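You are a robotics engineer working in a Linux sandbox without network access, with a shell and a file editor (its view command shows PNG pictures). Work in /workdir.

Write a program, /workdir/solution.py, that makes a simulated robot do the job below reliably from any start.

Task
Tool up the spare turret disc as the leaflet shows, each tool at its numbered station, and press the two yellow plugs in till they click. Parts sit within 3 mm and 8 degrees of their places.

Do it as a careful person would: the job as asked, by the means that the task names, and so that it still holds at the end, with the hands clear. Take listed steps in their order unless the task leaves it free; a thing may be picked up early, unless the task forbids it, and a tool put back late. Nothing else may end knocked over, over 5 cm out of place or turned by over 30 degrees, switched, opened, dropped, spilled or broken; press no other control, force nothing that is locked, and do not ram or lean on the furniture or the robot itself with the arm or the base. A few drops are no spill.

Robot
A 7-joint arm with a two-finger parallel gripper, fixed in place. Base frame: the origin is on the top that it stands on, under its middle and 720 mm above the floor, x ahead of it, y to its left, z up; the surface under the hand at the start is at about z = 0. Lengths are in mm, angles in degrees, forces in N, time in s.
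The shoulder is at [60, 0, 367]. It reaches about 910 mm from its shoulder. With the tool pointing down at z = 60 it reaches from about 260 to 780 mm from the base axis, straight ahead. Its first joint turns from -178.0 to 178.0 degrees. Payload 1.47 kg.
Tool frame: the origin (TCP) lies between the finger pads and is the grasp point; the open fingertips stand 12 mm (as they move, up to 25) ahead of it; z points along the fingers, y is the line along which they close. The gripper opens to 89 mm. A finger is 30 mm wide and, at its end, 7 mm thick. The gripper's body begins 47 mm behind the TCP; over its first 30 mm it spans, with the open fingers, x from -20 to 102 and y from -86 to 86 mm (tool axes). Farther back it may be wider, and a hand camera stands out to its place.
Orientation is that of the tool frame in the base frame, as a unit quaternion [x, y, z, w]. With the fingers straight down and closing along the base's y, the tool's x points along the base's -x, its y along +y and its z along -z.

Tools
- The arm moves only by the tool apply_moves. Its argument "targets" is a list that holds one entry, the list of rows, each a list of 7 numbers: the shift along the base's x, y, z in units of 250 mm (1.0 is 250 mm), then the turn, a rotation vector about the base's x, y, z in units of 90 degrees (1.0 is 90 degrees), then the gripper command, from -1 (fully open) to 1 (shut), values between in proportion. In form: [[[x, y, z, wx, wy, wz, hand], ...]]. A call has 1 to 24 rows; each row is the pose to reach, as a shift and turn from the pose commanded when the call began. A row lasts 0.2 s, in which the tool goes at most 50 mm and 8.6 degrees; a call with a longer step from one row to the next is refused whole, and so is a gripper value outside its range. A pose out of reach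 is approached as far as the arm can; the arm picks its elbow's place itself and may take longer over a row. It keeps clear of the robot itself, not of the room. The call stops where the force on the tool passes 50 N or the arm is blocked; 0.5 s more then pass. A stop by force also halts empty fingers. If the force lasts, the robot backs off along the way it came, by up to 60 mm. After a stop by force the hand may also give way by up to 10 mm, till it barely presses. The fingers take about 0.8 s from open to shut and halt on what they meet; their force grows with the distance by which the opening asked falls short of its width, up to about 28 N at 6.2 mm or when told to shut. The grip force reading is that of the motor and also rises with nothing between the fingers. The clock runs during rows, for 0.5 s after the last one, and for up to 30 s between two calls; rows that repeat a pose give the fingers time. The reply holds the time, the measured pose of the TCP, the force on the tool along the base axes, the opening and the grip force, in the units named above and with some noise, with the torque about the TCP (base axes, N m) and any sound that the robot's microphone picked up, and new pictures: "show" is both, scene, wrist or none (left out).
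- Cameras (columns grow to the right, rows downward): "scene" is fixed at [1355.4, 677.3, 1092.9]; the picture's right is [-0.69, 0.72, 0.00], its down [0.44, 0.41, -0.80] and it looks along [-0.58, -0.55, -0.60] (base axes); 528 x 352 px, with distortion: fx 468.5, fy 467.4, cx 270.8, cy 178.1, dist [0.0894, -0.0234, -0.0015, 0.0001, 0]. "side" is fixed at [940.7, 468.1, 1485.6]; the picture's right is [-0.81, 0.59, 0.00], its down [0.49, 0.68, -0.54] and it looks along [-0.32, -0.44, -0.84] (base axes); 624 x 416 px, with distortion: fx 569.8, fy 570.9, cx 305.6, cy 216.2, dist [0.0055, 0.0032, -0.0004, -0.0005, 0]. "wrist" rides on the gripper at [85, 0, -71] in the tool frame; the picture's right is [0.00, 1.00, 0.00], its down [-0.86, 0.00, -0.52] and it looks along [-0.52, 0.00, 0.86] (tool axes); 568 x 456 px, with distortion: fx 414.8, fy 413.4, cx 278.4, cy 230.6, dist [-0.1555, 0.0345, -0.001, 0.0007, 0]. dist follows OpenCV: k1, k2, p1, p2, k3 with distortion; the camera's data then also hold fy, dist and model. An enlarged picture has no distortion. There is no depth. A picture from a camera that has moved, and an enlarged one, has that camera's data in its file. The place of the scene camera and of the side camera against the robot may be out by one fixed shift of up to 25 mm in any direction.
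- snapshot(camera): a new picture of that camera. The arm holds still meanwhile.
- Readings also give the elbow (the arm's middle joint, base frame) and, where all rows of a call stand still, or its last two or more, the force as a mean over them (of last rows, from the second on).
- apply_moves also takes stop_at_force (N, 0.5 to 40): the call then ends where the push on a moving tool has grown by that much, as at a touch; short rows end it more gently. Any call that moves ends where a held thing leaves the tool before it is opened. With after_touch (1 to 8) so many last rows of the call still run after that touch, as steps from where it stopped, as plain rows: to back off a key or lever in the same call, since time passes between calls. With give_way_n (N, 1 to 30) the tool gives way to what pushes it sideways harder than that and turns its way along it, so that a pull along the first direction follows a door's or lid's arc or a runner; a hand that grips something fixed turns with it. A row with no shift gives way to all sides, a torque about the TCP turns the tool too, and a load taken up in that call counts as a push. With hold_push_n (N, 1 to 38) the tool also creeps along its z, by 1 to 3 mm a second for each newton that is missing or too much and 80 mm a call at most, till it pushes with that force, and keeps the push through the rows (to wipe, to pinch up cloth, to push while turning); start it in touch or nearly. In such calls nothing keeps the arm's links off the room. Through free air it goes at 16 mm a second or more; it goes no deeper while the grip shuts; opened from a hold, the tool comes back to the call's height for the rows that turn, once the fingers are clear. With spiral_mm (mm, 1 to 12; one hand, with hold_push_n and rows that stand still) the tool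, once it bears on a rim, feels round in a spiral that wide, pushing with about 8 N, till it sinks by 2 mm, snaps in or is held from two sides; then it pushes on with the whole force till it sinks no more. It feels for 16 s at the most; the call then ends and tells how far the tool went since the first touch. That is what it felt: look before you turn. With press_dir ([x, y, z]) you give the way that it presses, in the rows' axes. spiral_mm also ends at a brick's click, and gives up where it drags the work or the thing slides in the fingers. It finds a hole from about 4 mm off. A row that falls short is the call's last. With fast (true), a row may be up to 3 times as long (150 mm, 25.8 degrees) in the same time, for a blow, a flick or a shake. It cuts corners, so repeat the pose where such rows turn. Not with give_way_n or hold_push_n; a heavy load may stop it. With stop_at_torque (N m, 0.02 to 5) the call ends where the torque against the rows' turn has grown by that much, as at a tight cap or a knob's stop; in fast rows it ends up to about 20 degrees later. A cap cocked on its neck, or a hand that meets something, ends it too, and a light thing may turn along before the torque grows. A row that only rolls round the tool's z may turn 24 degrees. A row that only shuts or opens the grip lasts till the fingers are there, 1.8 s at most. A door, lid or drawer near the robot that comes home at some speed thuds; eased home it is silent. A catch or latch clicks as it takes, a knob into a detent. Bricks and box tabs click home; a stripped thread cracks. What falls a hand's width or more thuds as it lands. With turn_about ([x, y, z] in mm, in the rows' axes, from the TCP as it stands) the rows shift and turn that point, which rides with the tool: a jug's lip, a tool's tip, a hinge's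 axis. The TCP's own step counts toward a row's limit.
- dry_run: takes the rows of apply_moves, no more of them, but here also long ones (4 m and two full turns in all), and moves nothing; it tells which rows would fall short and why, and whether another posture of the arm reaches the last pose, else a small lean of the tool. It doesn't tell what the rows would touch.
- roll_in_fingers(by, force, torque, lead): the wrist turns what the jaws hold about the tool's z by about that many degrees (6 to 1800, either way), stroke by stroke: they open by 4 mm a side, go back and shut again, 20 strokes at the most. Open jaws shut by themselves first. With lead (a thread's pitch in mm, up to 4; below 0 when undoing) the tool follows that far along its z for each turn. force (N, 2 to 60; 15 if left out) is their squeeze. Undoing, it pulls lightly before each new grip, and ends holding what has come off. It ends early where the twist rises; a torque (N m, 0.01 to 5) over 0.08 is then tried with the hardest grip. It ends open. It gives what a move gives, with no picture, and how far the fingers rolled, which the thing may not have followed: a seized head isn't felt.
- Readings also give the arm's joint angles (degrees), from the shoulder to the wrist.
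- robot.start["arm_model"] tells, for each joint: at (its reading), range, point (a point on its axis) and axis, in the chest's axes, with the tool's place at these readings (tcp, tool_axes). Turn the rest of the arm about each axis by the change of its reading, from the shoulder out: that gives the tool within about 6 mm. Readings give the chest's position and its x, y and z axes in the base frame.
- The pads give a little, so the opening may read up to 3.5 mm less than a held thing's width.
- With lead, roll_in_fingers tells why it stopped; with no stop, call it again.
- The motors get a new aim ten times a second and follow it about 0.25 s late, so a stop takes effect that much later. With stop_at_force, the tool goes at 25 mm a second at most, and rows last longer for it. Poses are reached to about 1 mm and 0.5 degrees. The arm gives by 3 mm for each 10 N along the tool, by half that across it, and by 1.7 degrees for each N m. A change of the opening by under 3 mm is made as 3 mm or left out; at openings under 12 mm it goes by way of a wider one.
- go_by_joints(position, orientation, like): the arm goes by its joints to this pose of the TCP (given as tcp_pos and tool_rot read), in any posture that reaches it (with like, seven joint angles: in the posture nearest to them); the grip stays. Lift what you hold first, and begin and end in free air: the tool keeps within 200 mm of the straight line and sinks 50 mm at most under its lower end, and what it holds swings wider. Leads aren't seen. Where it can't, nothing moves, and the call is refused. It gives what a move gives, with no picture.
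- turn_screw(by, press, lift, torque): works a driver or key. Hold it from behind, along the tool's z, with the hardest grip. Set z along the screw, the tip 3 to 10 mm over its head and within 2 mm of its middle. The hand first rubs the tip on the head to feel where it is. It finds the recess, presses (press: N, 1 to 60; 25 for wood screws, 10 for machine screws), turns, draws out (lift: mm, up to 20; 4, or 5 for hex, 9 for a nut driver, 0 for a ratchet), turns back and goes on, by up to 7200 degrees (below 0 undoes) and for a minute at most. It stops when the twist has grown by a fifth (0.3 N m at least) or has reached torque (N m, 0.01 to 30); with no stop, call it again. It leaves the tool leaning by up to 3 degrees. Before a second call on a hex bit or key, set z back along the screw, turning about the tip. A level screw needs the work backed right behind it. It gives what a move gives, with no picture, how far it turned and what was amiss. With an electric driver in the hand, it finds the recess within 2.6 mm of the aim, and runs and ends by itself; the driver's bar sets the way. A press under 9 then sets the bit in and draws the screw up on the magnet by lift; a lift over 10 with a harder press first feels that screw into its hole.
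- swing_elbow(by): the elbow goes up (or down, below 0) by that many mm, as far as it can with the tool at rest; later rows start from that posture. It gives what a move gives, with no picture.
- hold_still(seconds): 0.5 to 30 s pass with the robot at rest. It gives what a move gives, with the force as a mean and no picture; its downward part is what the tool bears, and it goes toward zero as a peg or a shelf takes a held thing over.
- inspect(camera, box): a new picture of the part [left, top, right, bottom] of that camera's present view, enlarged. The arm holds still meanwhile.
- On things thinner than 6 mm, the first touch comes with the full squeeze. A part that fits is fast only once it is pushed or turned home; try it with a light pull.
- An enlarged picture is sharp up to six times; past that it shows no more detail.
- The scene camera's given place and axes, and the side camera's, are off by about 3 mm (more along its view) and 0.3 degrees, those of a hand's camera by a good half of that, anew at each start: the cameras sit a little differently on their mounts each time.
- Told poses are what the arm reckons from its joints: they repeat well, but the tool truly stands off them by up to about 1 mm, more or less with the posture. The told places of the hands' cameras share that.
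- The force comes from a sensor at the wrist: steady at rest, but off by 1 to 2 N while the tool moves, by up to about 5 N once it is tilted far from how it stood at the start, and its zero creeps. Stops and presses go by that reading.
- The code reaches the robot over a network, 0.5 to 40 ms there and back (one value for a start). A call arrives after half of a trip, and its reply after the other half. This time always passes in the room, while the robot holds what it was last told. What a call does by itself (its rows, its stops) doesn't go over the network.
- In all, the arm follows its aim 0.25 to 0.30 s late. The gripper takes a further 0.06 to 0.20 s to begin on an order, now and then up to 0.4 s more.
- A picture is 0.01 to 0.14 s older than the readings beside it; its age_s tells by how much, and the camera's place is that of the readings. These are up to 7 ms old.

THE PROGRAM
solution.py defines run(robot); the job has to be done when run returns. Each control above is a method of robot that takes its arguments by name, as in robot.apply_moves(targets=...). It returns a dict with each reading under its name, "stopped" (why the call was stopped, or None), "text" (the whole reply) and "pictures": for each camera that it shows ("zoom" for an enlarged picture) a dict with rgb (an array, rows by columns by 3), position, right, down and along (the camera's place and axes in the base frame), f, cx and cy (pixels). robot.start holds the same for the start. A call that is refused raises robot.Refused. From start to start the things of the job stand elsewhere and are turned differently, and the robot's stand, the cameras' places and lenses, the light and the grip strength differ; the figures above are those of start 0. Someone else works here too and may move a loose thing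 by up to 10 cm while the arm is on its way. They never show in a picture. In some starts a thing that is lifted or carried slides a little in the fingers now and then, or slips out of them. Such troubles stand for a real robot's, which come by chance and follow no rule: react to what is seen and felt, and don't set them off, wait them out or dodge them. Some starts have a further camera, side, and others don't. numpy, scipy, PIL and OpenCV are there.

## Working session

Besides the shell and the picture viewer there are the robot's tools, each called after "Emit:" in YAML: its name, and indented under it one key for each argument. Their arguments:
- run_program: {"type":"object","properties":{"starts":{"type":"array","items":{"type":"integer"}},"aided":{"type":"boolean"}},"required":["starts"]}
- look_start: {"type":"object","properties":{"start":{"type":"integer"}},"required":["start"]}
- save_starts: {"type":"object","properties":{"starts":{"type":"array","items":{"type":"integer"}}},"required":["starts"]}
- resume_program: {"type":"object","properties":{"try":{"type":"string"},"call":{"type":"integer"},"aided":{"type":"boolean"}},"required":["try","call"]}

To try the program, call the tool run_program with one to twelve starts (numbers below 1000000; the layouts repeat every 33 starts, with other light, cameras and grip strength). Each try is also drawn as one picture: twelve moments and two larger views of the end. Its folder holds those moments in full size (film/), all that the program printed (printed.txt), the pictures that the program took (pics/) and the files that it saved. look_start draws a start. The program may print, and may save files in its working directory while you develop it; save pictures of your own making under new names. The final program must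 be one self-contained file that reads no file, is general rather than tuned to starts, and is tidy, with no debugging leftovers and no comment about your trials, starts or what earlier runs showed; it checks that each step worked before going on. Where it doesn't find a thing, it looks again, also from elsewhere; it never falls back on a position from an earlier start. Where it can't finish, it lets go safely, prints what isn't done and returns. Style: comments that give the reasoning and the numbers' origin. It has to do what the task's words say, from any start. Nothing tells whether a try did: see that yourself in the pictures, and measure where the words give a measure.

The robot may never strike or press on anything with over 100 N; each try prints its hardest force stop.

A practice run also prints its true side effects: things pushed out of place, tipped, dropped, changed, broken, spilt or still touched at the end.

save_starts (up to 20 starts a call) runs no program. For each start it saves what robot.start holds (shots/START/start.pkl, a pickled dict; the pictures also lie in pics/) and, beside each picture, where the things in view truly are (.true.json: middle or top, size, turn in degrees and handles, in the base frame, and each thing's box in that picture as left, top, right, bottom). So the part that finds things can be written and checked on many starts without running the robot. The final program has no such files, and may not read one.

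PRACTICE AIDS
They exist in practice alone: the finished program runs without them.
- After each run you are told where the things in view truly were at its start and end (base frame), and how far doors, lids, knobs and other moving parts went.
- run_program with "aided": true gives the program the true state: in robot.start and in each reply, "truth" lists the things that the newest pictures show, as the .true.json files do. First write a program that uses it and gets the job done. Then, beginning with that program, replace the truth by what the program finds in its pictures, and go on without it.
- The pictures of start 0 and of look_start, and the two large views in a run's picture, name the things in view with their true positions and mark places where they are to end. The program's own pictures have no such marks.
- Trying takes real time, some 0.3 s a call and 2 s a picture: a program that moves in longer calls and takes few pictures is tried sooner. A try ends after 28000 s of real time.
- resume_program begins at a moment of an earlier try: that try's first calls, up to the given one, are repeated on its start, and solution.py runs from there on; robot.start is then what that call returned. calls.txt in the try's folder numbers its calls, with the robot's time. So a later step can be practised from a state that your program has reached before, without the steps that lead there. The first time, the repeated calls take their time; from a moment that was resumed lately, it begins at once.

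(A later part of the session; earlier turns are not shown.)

Emit:
run_program:
  starts: [50,51,52,53,54,55,56,57]
  aided: true

```text
start 50: the program ran to its end; ended at 1523 s after 873 calls; force stops 0; side effects: none; picture: runs/030_start50/film.png
truly, at the start (base frame, mm): round tool holder middle [645.0, -140.0, 32.0], turned 48.0 degrees; brass reducing sleeve middle [-107.0, -147.0, 19.0], turned -104.0 degrees; spot drill middle [-43.0, -286.0, 45.0], turned 180.0 degrees; round tool holder middle [729.0, -251.0, 32.0], turned -23.0 degrees; brass reducing sleeve middle [61.0, -445.0, 19.0], turned -150.0 degrees; twist drill middle [69.0, -286.0, 66.0], turned 180.0 degrees; round tool holder middle [544.0, -385.0, 32.0], turned -55.0 degrees; brass reducing sleeve middle [-52.0, -392.0, 19.0], turned 166.0 degrees; countersink middle [194.0, -433.0, 44.0], turned 162.0 degrees; round tool holder middle [669.0, -465.0, 32.0], turned -75.0 degrees; brass reducing sleeve middle [-99.0, -214.0, 25.0], turned 180.0 degrees; thread tap middle [13.0, -286.0, 56.0], turned 180.0 degrees; square turning holder middle [488.0, -59.0, 33.0], turned -114.0 degrees; square turning holder middle [302.0, -109.0, 33.0], turned 157.0 degrees; yellow blanking plug middle [568.0, -290.0, 39.0], turned 180.0 degrees; yellow blanking plug middle [634.0, -290.0, 39.0], turned 180.0 degrees
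truly, at the end (base frame, mm): round tool holder middle [250.0, -370.0, 52.0], turned 85.0 degrees; brass reducing sleeve middle [340.0, -280.0, 77.0], turned -75.0 degrees; spot drill middle [249.0, -189.0, 96.0], turned -168.0 degrees; round tool holder middle [340.0, -280.0, 52.0], turned -84.0 degrees; brass reducing sleeve middle [250.0, -370.0, 77.0], turned -120.0 degrees; twist drill middle [160.0, -279.0, 117.0], turned 122.0 degrees; round tool holder middle [160.0, -280.0, 52.0], turned -89.0 degrees; brass reducing sleeve middle [249.0, -189.0, 77.0], turned -135.0 degrees; countersink middle [250.0, -370.0, 100.0], turned 180.0 degrees; round tool holder middle [250.0, -190.0, 52.0], turned 165.0 degrees; brass reducing sleeve middle [160.0, -279.0, 77.0], turned -123.0 degrees; thread tap middle [340.0, -280.0, 107.0], turned -50.0 degrees; square turning holder middle [324.0, -355.0, 53.0], turned -45.0 degrees; square turning holder middle [176.0, -206.0, 53.0], turned 135.0 degrees; yellow blanking plug middle [186.0, -344.0, 53.0], turned 135.0 degrees; yellow blanking plug middle [314.0, -217.0, 53.0], turned 160.0 degrees
The disc is tooled up.

start 51: the program ran to its end; ended at 1193 s after 657 calls; force stops 0; side effects: none; picture: runs/030_start51/film.png
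truly, at the start (base frame, mm): round tool holder middle [431.0, -101.0, 20.0], turned -147.0 degrees; brass reducing sleeve middle [377.0, -52.0, 12.0], turned 21.0 degrees; spot drill middle [7.0, -236.0, 45.0], turned 180.0 degrees; round tool holder middle [560.0, -7.0, 32.0], turned 41.0 degrees; brass reducing sleeve middle [7.0, -284.0, 19.0], turned 31.0 degrees; twist drill middle [119.0, -236.0, 66.0], turned 180.0 degrees; round tool holder middle [699.0, -101.0, 32.0], turned -64.0 degrees; brass reducing sleeve middle [96.0, -275.0, 20.0], turned 167.0 degrees; countersink middle [105.0, -337.0, 44.0], turned -144.0 degrees; round tool holder middle [684.0, -160.0, 38.0], turned 180.0 degrees; brass reducing sleeve middle [166.0, -325.0, 12.0], turned 88.0 degrees; thread tap middle [63.0, -236.0, 56.0], turned 180.0 degrees; square turning holder middle [490.0, -359.0, 18.0], turned -34.0 degrees; square turning holder middle [759.0, -250.0, 33.0], turned 139.0 degrees; yellow blanking plug middle [618.0, -240.0, 39.0], turned 180.0 degrees; yellow blanking plug middle [684.0, -240.0, 39.0], turned 180.0 degrees
truly, at the end (base frame, mm): round tool holder middle [210.0, -230.0, 52.0], turned -115.0 degrees; brass reducing sleeve middle [299.0, -140.0, 77.0], turned 59.0 degrees; spot drill middle [299.0, -140.0, 96.0], turned -142.0 degrees; round tool holder middle [390.0, -230.0, 52.0], turned 118.0 degrees; brass reducing sleeve middle [300.0, -320.0, 77.0], turned 63.0 degrees; twist drill middle [210.0, -230.0, 117.0], turned -121.0 degrees; round tool holder middle [300.0, -320.0, 52.0], turned -9.0 degrees; brass reducing sleeve middle [390.0, -230.0, 77.0], turned -135.0 degrees; countersink middle [300.0, -320.0, 100.0], turned -120.0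 degrees; round tool holder middle [300.0, -140.0, 52.0], turned 176.0 degrees; brass reducing sleeve middle [210.0, -229.0, 77.0], turned -18.0 degrees; thread tap middle [390.0, -230.0, 107.0], turned -18.0 degrees; square turning holder middle [374.0, -304.0, 53.0], turned -45.0 degrees; square turning holder middle [226.0, -156.0, 53.0], turned 135.0 degrees; yellow blanking plug middle [236.0, -294.0, 53.0], turned 149.0 degrees; yellow blanking plug middle [364.0, -167.0, 53.0], turned 167.0 degrees
square holder at station 2: the square holder slipped out of the fingers
The disc is tooled up.

start 52: the program ran to its end; ended at 966 s after 532 calls; force stops 0; side effects: none; picture: runs/030_start52/film.png
truly, at the start (base frame, mm): round tool holder middle [496.0, -81.0, 32.0], turned 87.0 degrees; brass reducing sleeve middle [-143.0, -274.0, 19.0], turned 177.0 degrees; spot drill middle [7.0, -286.0, 45.0], turned 180.0 degrees; round tool holder middle [528.0, -445.0, 32.0], turned -139.0 degrees; brass reducing sleeve middle [63.0, -214.0, 25.0], turned 180.0 degrees; twist drill middle [119.0, -286.0, 66.0], turned 180.0 degrees; round tool holder middle [680.0, -351.0, 32.0], turned 111.0 degrees; brass reducing sleeve middle [45.0, -384.0, 19.0], turned -8.0 degrees; countersink middle [128.0, -361.0, 44.0], turned 114.0 degrees; round tool holder middle [383.0, -105.0, 32.0], turned 78.0 degrees; thread tap middle [63.0, -286.0, 56.0], turned 180.0 degrees; square turning holder middle [287.0, -86.0, 33.0], turned 80.0 degrees; square turning holder middle [346.0, -451.0, 33.0], turned 14.0 degrees; yellow blanking plug middle [618.0, -290.0, 39.0], turned 180.0 degrees; yellow blanking plug middle [684.0, -290.0, 39.0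], turned 180.0 degrees; leaflet middle [411.0, -621.0, 133.0], turned -177.0 degrees
truly, at the end (base frame, mm): round tool holder middle [300.0, -190.0, 52.0], turned 63.0 degrees; brass reducing sleeve middle [300.0, -369.0, 77.0], turned -114.0 degrees; spot drill middle [300.0, -190.0, 96.0], turned -87.0 degrees; round tool holder middle [300.0, -370.0, 52.0], turned 174.0 degrees; brass reducing sleeve middle [300.0, -190.0, 77.0], turned -142.0 degrees; twist drill middle [210.0, -280.0, 117.0], turned 133.0 degrees; round tool holder middle [390.0, -280.0, 52.0], turned 116.0 degrees; brass reducing sleeve middle [210.0, -280.0, 77.0], turned 28.0 degrees; countersink middle [300.0, -369.0, 100.0], turned 137.0 degrees; round tool holder middle [210.0, -280.0, 52.0], turned 33.0 degrees; brass reducing sleeve middle [390.0, -280.0, 77.0], turned -29.0 degrees; thread tap middle [390.0, -280.0, 107.0], turned -34.0 degrees; square turning holder middle [225.0, -206.0, 53.0], turned 135.0 degrees; square turning holder middle [374.0, -354.0, 53.0], turned -45.0 degrees; yellow blanking plug middle [236.0, -344.0, 53.0], turned 153.0 degrees; yellow blanking plug middle [364.0, -216.0, 53.0], turned 179.0 degrees
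The disc is tooled up.

start 53: the program ran to its end; ended at 1181 s after 658 calls; force stops 0; side effects: none; picture: runs/030_start53/film.png
truly, at the start (base frame, mm): round tool holder middle [812.0, 294.0, 32.0], turned -135.0 degrees; brass reducing sleeve middle [344.0, -109.0, 19.0], turned 26.0 degrees; spot drill middle [207.0, -127.0, 45.0], turned -135.0 degrees; round tool holder middle [604.0, 31.0, 32.0], turned 112.0 degrees; brass reducing sleeve middle [222.0, 75.0, 19.0], turned -63.0 degrees; twist drill middle [286.0, -47.0, 66.0], turned -135.0 degrees; round tool holder middle [290.0, 257.0, 32.0], turned -108.0 degrees; brass reducing sleeve middle [133.0, -192.0, 19.0], turned 2.0 degrees; countersink middle [297.0, -307.0, 44.0], turned -165.0 degrees; round tool holder middle [408.0, 390.0, 32.0], turned 141.0 degrees; brass reducing sleeve middle [313.0, -243.0, 19.0], turned -47.0 degrees; thread tap middle [247.0, -87.0, 56.0], turned -135.0 degrees; square turning holder middle [762.0, 119.0, 33.0], turned 117.0 degrees; square turning holder middle [672.0, 522.0, 33.0], turned 10.0 degrees; yellow blanking plug middle [642.0, 303.0, 39.0], turned -135.0 degrees; yellow blanking plug middle [689.0, 349.0, 39.0], turned -135.0 degrees
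truly, at the end (base frame, mm): round tool holder middle [346.0, 149.0, 52.0], turned 37.0 degrees; brass reducing sleeve middle [474.0, 148.0, 77.0], turned 58.0 degrees; spot drill middle [346.0, 149.0, 96.0], turned -51.0 degrees; round tool holder middle [347.0, 21.0, 52.0], turned 25.0 degrees; brass reducing sleeve middle [474.0, 21.0, 77.0], turned -73.0 degrees; twist drill middle [347.0, 21.0, 117.0], turned 176.0 degrees; round tool holder middle [474.0, 148.0, 52.0], turned -108.0 degrees; brass reducing sleeve middle [346.0, 149.0, 77.0], turned 157.0 degrees; countersink middle [473.0, 21.0, 100.0], turned -119.0 degrees; round tool holder middle [474.0, 22.0, 52.0], turned 115.0 degrees; brass reducing sleeve middle [347.0, 21.0, 77.0], turned 11.0 degrees; thread tap middle [474.0, 148.0, 107.0], turned 126.0 degrees; square turning holder middle [305.0, 85.0, 53.0], turned -180.0 degrees; square turning holder middle [515.0, 85.0, 53.0], turned 0.0 degrees; yellow blanking plug middle [410.0, -5.0, 53.0], turned -162.0 degrees; yellow blanking plug middle [410.0, 175.0, 53.0], turned -139.0 degrees
round holder at station 5: the round holder slipped out of the fingers
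round holder at station 7: the round holder slipped out of the fingers
round holder at station 3: the round holder slipped out of the fingers
thread tap at station 7: the thread tap slipped out of the fingers
The disc is tooled up.

start 54: the program ran to its end; ended at 1032 s after 572 calls; force stops 0; side effects: none; picture: runs/030_start54/film.png
truly, at the start (base frame, mm): round tool holder middle [386.0, -392.0, 32.0], turned 48.0 degrees; brass reducing sleeve middle [254.0, -50.0, 19.0], turned -139.0 degrees; spot drill middle [-43.0, -236.0, 45.0], turned 180.0 degrees; round tool holder middle [436.0, -160.0, 38.0], turned 80.0 degrees; brass reducing sleeve middle [17.0, -278.0, 19.0], turned 30.0 degrees; twist drill middle [69.0, -236.0, 66.0], turned 180.0 degrees; round tool holder middle [423.0, -16.0, 32.0], turned -76.0 degrees; brass reducing sleeve middle [-189.0, -187.0, 19.0], turned -135.0 degrees; countersink middle [92.0, -322.0, 44.0], turned 1.0 degrees; round tool holder middle [458.0, -342.0, 32.0], turned 29.0 degrees; brass reducing sleeve middle [161.0, -54.0, 19.0], turned 116.0 degrees; thread tap middle [13.0, -236.0, 56.0], turned 180.0 degrees; square turning holder middle [616.0, -38.0, 33.0], turned 142.0 degrees; square turning holder middle [474.0, -26.0, 33.0], turned 85.0 degrees; yellow blanking plug middle [568.0, -240.0, 39.0], turned 180.0 degrees; yellow blanking plug middle [634.0, -240.0, 39.0], turned 180.0 degrees
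truly, at the end (base frame, mm): round tool holder middle [160.0, -230.0, 52.0], turned 118.0 degrees; brass reducing sleeve middle [249.0, -319.0, 77.0], turned -170.0 degrees; spot drill middle [250.0, -141.0, 96.0], turned -45.0 degrees; round tool holder middle [250.0, -320.0, 52.0], turned 11.0 degrees; brass reducing sleeve middle [340.0, -230.0, 77.0], turned 76.0 degrees; twist drill middle [161.0, -230.0, 117.0], turned 162.0 degrees; round tool holder middle [250.0, -140.0, 52.0], turned 98.0 degrees; brass reducing sleeve middle [250.0, -140.0, 77.0], turned -26.0 degrees; countersink middle [249.0, -319.0, 100.0], turned 32.0 degrees; round tool holder middle [340.0, -230.0, 52.0], turned -82.0 degrees; brass reducing sleeve middle [160.0, -230.0, 77.0], turned 75.0 degrees; thread tap middle [340.0, -230.0, 107.0], turned -51.0 degrees; square turning holder middle [176.0, -156.0, 53.0], turned 134.0 degrees; square turning holder middle [324.0, -304.0, 53.0], turned -46.0 degrees; yellow blanking plug middle [186.0, -294.0, 53.0], turned 149.0 degrees; yellow blanking plug middle [314.0, -166.0, 53.0], turned 168.0 degrees
round holder at station 5: the round holder slipped out of the fingers
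The disc is tooled up.

start 55: the program ran to its end; ended at 1054 s after 591 calls; force stops 1, the hardest at 93 N; side effects: none; picture: runs/030_start55/film.png
truly, at the start (base frame, mm): round tool holder middle [555.0, -330.0, 32.0], turned 118.0 degrees; brass reducing sleeve middle [154.0, -87.0, 19.0], turned -67.0 degrees; spot drill middle [7.0, -236.0, 45.0], turned 180.0 degrees; round tool holder middle [592.0, -95.0, 32.0], turned 172.0 degrees; brass reducing sleeve middle [63.0, -164.0, 25.0], turned 180.0 degrees; twist drill middle [119.0, -236.0, 66.0], turned 180.0 degrees; round tool holder middle [321.0, 12.0, 32.0], turned 146.0 degrees; brass reducing sleeve middle [107.0, -323.0, 19.0], turned -151.0 degrees; countersink middle [-90.0, -336.0, 44.0], turned -134.0 degrees; round tool holder middle [666.0, -299.0, 32.0], turned -45.0 degrees; brass reducing sleeve middle [49.0, -344.0, 19.0], turned 80.0 degrees; thread tap middle [63.0, -236.0, 56.0], turned 180.0 degrees; square turning holder middle [564.0, -415.0, 33.0], turned 9.0 degrees; square turning holder middle [530.0, -10.0, 33.0], turned -76.0 degrees; yellow blanking plug middle [618.0, -240.0, 39.0], turned 180.0 degrees; yellow blanking plug middle [684.0, -240.0, 39.0], turned 180.0 degrees
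truly, at the end (base frame, mm): round tool holder middle [390.0, -230.0, 52.0], turned 148.0 degrees; brass reducing sleeve middle [210.0, -230.0, 77.0], turned -165.0 degrees; spot drill middle [300.0, -140.0, 96.0], turned -94.0 degrees; round tool holder middle [210.0, -230.0, 52.0], turned 173.0 degrees; brass reducing sleeve middle [300.0, -320.0, 77.0], turned -148.0 degrees; twist drill middle [211.0, -230.0, 117.0], turned -102.0 degrees; round tool holder middle [300.0, -320.0, 52.0], turned 135.0 degrees; brass reducing sleeve middle [389.0, -230.0, 77.0], turned -103.0 degrees; countersink middle [299.0, -319.0, 100.0], turned -85.0 degrees; round tool holder middle [300.0, -140.0, 52.0], turned 30.0 degrees; brass reducing sleeve middle [300.0, -140.0, 77.0], turned 142.0 degrees; thread tap middle [389.0, -230.0, 107.0], turned -51.0 degrees; square turning holder middle [226.0, -156.0, 53.0], turned 134.0 degrees; square turning holder middle [374.0, -304.0, 53.0], turned -45.0 degrees; yellow blanking plug middle [236.0, -294.0, 53.0], turned 147.0 degrees; yellow blanking plug middle [364.0, -167.0, 53.0], turned 174.0 degrees
sleeve at station 1: the hand can't get at the sleeve
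twist drill at station 3: the twist drill slipped out of the fingers
The disc is tooled up.

start 56: the program ran to its end; ended at 1184 s after 662 calls; force stops 0; side effects: none; picture: runs/030_start56/film.png
truly, at the start (base frame, mm): round tool holder middle [284.0, 193.0, 32.0], turned 22.0 degrees; brass reducing sleeve middle [386.0, 258.0, 19.0], turned -123.0 degrees; spot drill middle [207.0, -127.0, 45.0], turned -135.0 degrees; round tool holder middle [664.0, 102.0, 32.0], turned 77.0 degrees; twist drill middle [286.0, -47.0, 66.0], turned -135.0 degrees; round tool holder middle [582.0, 492.0, 32.0], turned -46.0 degrees; brass reducing sleeve middle [182.0, -256.0, 19.0], turned 4.0 degrees; countersink middle [352.0, -135.0, 44.0], turned 23.0 degrees; round tool holder middle [756.0, 409.0, 32.0], turned -125.0 degrees; brass reducing sleeve middle [306.0, -15.0, 20.0], turned 52.0 degrees; thread tap middle [247.0, -87.0, 56.0], turned -135.0 degrees; square turning holder middle [468.0, 421.0, 33.0], turned 144.0 degrees; square turning holder middle [782.0, 186.0, 33.0], turned 20.0 degrees; yellow blanking plug middle [642.0, 303.0, 39.0], turned -135.0 degrees; yellow blanking plug middle [689.0, 349.0, 39.0], turned -135.0 degrees
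truly, at the end (base frame, mm): round tool holder middle [474.0, 21.0, 52.0], turned 65.0 degrees; brass reducing sleeve middle [347.0, 21.0, 77.0], turned -163.0 degrees; spot drill middle [346.0, 149.0, 96.0], turned -20.0 degrees; round tool holder middle [347.0, 22.0, 52.0], turned 47.0 degrees; brass reducing sleeve middle [474.0, 148.0, 77.0], turned 150.0 degrees; twist drill middle [347.0, 21.0, 117.0], turned 179.0 degrees; round tool holder middle [346.0, 149.0, 52.0], turned -57.0 degrees; brass reducing sleeve middle [473.0, 21.0, 77.0], turned 69.0 degrees; countersink middle [473.0, 21.0, 100.0], turned 50.0 degrees; round tool holder middle [474.0, 148.0, 52.0], turned 67.0 degrees; brass reducing sleeve middle [346.0, 149.0, 77.0], turned 34.0 degrees; thread tap middle [474.0, 148.0, 107.0], turned 46.0 degrees; square turning holder middle [305.0, 85.0, 53.0], turned -180.0 degrees; square turning holder middle [515.0, 84.0, 53.0], turned -2.0 degrees; yellow blanking plug middle [410.0, 175.0, 53.0], turned -127.0 degrees; yellow blanking plug middle [410.0, -5.0, 53.0], turned -157.0 degrees
square holder at station 6: the square holder is no longer where it was
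spot drill at station 1: the hand can't get at the spot drill
spot drill at station 1: the hand can't get at the spot drill
The disc is tooled up.

start 57: the program ran to its end; ended at 1089 s after 609 calls; force stops 0; side effects: none; picture: runs/030_start57/film.png
truly, at the start (base frame, mm): round tool holder middle [475.0, -112.0, 32.0], turned -123.0 degrees; brass reducing sleeve middle [90.0, -476.0, 19.0], turned 120.0 degrees; spot drill middle [7.0, -286.0, 45.0], turned 180.0 degrees; round tool holder middle [621.0, -155.0, 32.0], turned -88.0 degrees; brass reducing sleeve middle [-49.0, -354.0, 19.0], turned -180.0 degrees; twist drill middle [119.0, -286.0, 66.0], turned 180.0 degrees; round tool holder middle [791.0, -215.0, 32.0], turned -86.0 degrees; brass reducing sleeve middle [7.0, -214.0, 25.0], turned 180.0 degrees; countersink middle [-12.0, -479.0, 44.0], turned 170.0 degrees; round tool holder middle [369.0, -68.0, 32.0], turned -67.0 degrees; brass reducing sleeve middle [107.0, -415.0, 19.0], turned -169.0 degrees; thread tap middle [63.0, -286.0, 56.0], turned 180.0 degrees; square turning holder middle [632.0, -453.0, 33.0], turned 28.0 degrees; square turning holder middle [619.0, -29.0, 33.0], turned 140.0 degrees; yellow blanking plug middle [618.0, -290.0, 39.0], turned 180.0 degrees; yellow blanking plug middle [684.0, -290.0, 39.0], turned 180.0 degrees
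truly, at the end (base frame, mm): round tool holder middle [300.0, -190.0, 52.0], turned -142.0 degrees; brass reducing sleeve middle [389.0, -281.0, 77.0], turned 163.0 degrees; spot drill middle [300.0, -190.0, 96.0], turned -82.0 degrees; round tool holder middle [390.0, -280.0, 52.0], turned -52.0 degrees; brass reducing sleeve middle [300.0, -190.0, 77.0], turned -116.0 degrees; twist drill middle [210.0, -281.0, 117.0], turned -124.0 degrees; round tool holder middle [210.0, -280.0, 52.0], turned -154.0 degrees; brass reducing sleeve middle [299.0, -371.0, 77.0], turned -135.0 degrees; countersink middle [299.0, -370.0, 100.0], turned -158.0 degrees; round tool holder middle [300.0, -370.0, 52.0], turned -75.0 degrees; brass reducing sleeve middle [210.0, -281.0, 77.0], turned -160.0 degrees; thread tap middle [389.0, -280.0, 107.0], turned -51.0 degrees; square turning holder middle [374.0, -355.0, 53.0], turned -44.0 degrees; square turning holder middle [226.0, -206.0, 53.0], turned 135.0 degrees; yellow blanking plug middle [364.0, -217.0, 53.0], turned 178.0 degrees; yellow blanking plug middle [236.0, -344.0, 53.0], turned 152.0 degrees
The disc is tooled up.
```

```bash
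cd /workdir; n=$(grep -m1 "hardest at" runs/030_start55/moves.txt | awk '{print $1}'); echo call $n; awk -v n=$n '$1>=n-6 && $1<=n+3' runs/030_start55/moves.txt | cut -c1-330; awk -v n=$n '$1>=n-14 && $1<=n+8' runs/030_start55/log.txt | cut -c1-220
```

```text
call 240
234  425.7 2 [-0.3 -0.1 -20.3] [-0.4 0.0 0.3]  -> [240.0, -171.1, 144.4] [0.5, 0.0, -5.0] 36.1 [-32 -21 -15 173 -12 28 10]
236  428.2 1 [2.0 -1.6 -28.0] [0.3 -0.3 -0.3] {'stop_at_force': 8} -> [242.7, -173.7, 116.9] [0.6, -0.2, -4.7] 36.1 [-30 -12 -17 173 -10 18 8]
238  429.8 1 [-0.5 0.7 -5.2] [0.1 0.3 -0.1] {'stop_at_force': 8} -> [241.7, -172.9, 111.1] [0.6, 0.0, -4.9] 36.1 [-30 -10 -17 173 -9 17 8]
239  431.4 12 [0.0 0.0 -33.4] [0.0 0.0 -0.0] {'stop_at_force': 8} -> [241.3, -172.4, 103.4] [-0.3, 0.6, -3.6] 36.1 [-28 -7 -18 172 -8 15 6] stopped in row 5: the force on the tool changed by as much as was asked; the commanded pose now lies on the row's line, as far along as the tool got
240  439.7 8 [0.0 0.0 0.0] [0.0 0.0 0.0] {'hold_push_n': 4, 'press_dir': [0, 0, -1], 'spiral_mm': 4} -> [240.3, -170.9, 75.6] [1.8, -1.1, -4.4] 36.1 [-24 3 -16 172 11 4 -5] the tool went since the first touch: [-1.2, 1.1, -27.5] stops so far: 1, the hardest at 93 N stopped in row 8: the force on the tool passed its limit at 93 N
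241  440.8 1 [0.0 0.0 0.0] [0.0 0.0 0.0]  -> [240.4, -170.9, 74.3] [0.3, 0.0, 0.0] 53.6 [-24 3 -15 172 12 4 -6] stops so far: 1, the hardest at 93 N
242  442.4 5 [0.0 0.0 75.0] [-0.0 -0.0 0.0]  -> [240.4, -171.2, 149.3] [0.5, -0.1, -0.2] 53.6 [-25 -23 -24 173 -19 30 15] stops so far: 1, the hardest at 93 N
226  406.7 kept 39 close pics [70, 71]
226  406.7     close square holder [ 564 -415   33] e[0.4 -0.5 -0.6] T0/0 dy-0 (3617.19 0.72 0.63)
226  406.7 direct 1.26
226  406.7 grasp 36 [-7.0 0.0 56.5] lean 0.00 0.00 gap 54.00 54.00 short 1.27 [-41 54 0 81 0 44 130] [-44 2 0 172 0 6 1]
228  412.7 kept 40 hover pics [72]
228  412.7 hover [0.6 -0.2 0.0] 0.76 0.86 2402.40 square[564.0, -415.0, 33.0] y9 T0
230  418.1 gap 36.10 [0.2 0.0 -0.6]
235  425.7 kept 41 held pics [73]
235  425.7 held (0.57 (0.93 684.63)) choice 0 1.00 moved [-0.6 0.7 -0.5] -0.18 ERR [-1.7 0.8 -1.2] T0/1
235  425.7 hole [0.6 -0.4 -0.0] 0.62 (0.81 22560.45)
237  428.2 kept 42 held pics [74]
237  428.2 held (0.61 (0.98 943.31)) choice 0 1.00 moved [-0.1 0.1 -0.3] 0.19 ERR [-1.7 1.1 -1.3] T0/0
237  428.2 hole [0.6 -0.6 -0.0] 0.53 (0.76 18449.70)
238  429.8 aim [-0.4 0.4] short 1.06 
239  431.4 left 26.75 square[228.0, -159.0, 94.0] y135 T0
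240  439.7   .. the tool went since the first touch: [-1.2, 1.1, -27.5] stops so far: 1, the hardest at 93 N stopped in row 8: the force on the tool passed its limit at 93 N (the readings are from after the stop); the co
240  439.7 left after spiral -1.15
243  442.4 kept 43 after pics [75]
243  442.4 after False 0.93 1957.53 square[226.0, -156.0, 53.0] y134 T0
248  447.4 kept 44 close pics [76, 77]
248  447.4 claimed square holder at station 2
248  447.4     close square holder [ 226 -156   53] e[-0.6 -0.3 -0.5] T0/0 dy1 0
248  447.4 ==== square holder at station 6
```

```bash
cd /workdir && grep -h LAID runs/030_*/log.txt | sed 's/.*LAID //; s/\[[^]]*\]//g' | sort | uniq -c; for r in runs/030_*; do echo $r $(grep -E " final (spot|thread|twist|counters)" $r/log.txt | tail -4 | grep -oE "(spot d|thread|twist |counte)\[[^]]*\] y-?[0-9]+ T[0-9]+" | sed 's/\[.*T/ T/' | tr '\n' ','); done
```

```text
      2 spot drill  FLIPPED 
     30 spot drill  ok 
     30 thread tap  ok 
      1 twist drill  FLIPPED 
     31 twist drill  ok 
runs/030_start50 counte T0,spot d T0,thread T0,twist T0,
runs/030_start51 counte T0,spot d T0,thread T0,twist T0,
runs/030_start52 counte T0,spot d T0,thread T0,twist T0,
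runs/030_start53 counte T0,spot d T0,thread T0,twist T0,
runs/030_start54 counte T0,spot d T0,thread T0,twist T0,
runs/030_start55 counte T0,spot d T0,thread T0,twist T179,
runs/030_start56 counte T0,spot d T0,thread T0,twist T0,
runs/030_start57 counte T0,spot d T0,thread T0,twist T0,
```

```bash
cd /workdir && cat build.sh && ./build.sh dev && wc -l src/*.py solution.py && ls
```

```text
#!/bin/bash
# build.sh dev | final
cd /workdir
if [ "$1" = final ]; then cat src/[0-8][05]_*.py | grep -v '#dev$' > solution.py
else cat src/[0-9][05]_*.py > solution.py; fi
python3 -c "compile(open('solution.py').read(),'solution.py','exec')" && wc -l solution.py
2172 solution.py
   339 src/10_geom.py
   180 src/20_models.py
   339 src/30_vision.py
   254 src/35_scene.py
   205 src/40_arm.py
   245 src/50_plan.py
   531 src/60_job.py
    79 src/90_dev.py
    21 src/collect1.py
    47 src/explore_lib.py
  2172 solution.py
  4412 total
both.sh
build.sh
dev_measure.py
devlib.py
e1.py
e2.py
e3.py
exp_lay.py
exp_rim.py
lg.py
lg.sh
montage.py
pics
runs
shots
show.py
solution.py
src
src_bak_0420
start0
sub.py
t1.py
t10.py
t11.py
t12.py
t13.py
t14.py
t15.py
t16.py
t17.py
t18.py
t19.py
t2.py
t20.py
t21.py
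t22.py
t23.py
t24.py
t25.py
t26.py
t27.py
t28.py
t29.py
t3.py
t30.py
t31.py
t32.py
t33.py
t4.py
t5.py
t6.py
t7.py
t8.py
t9.py
v
```

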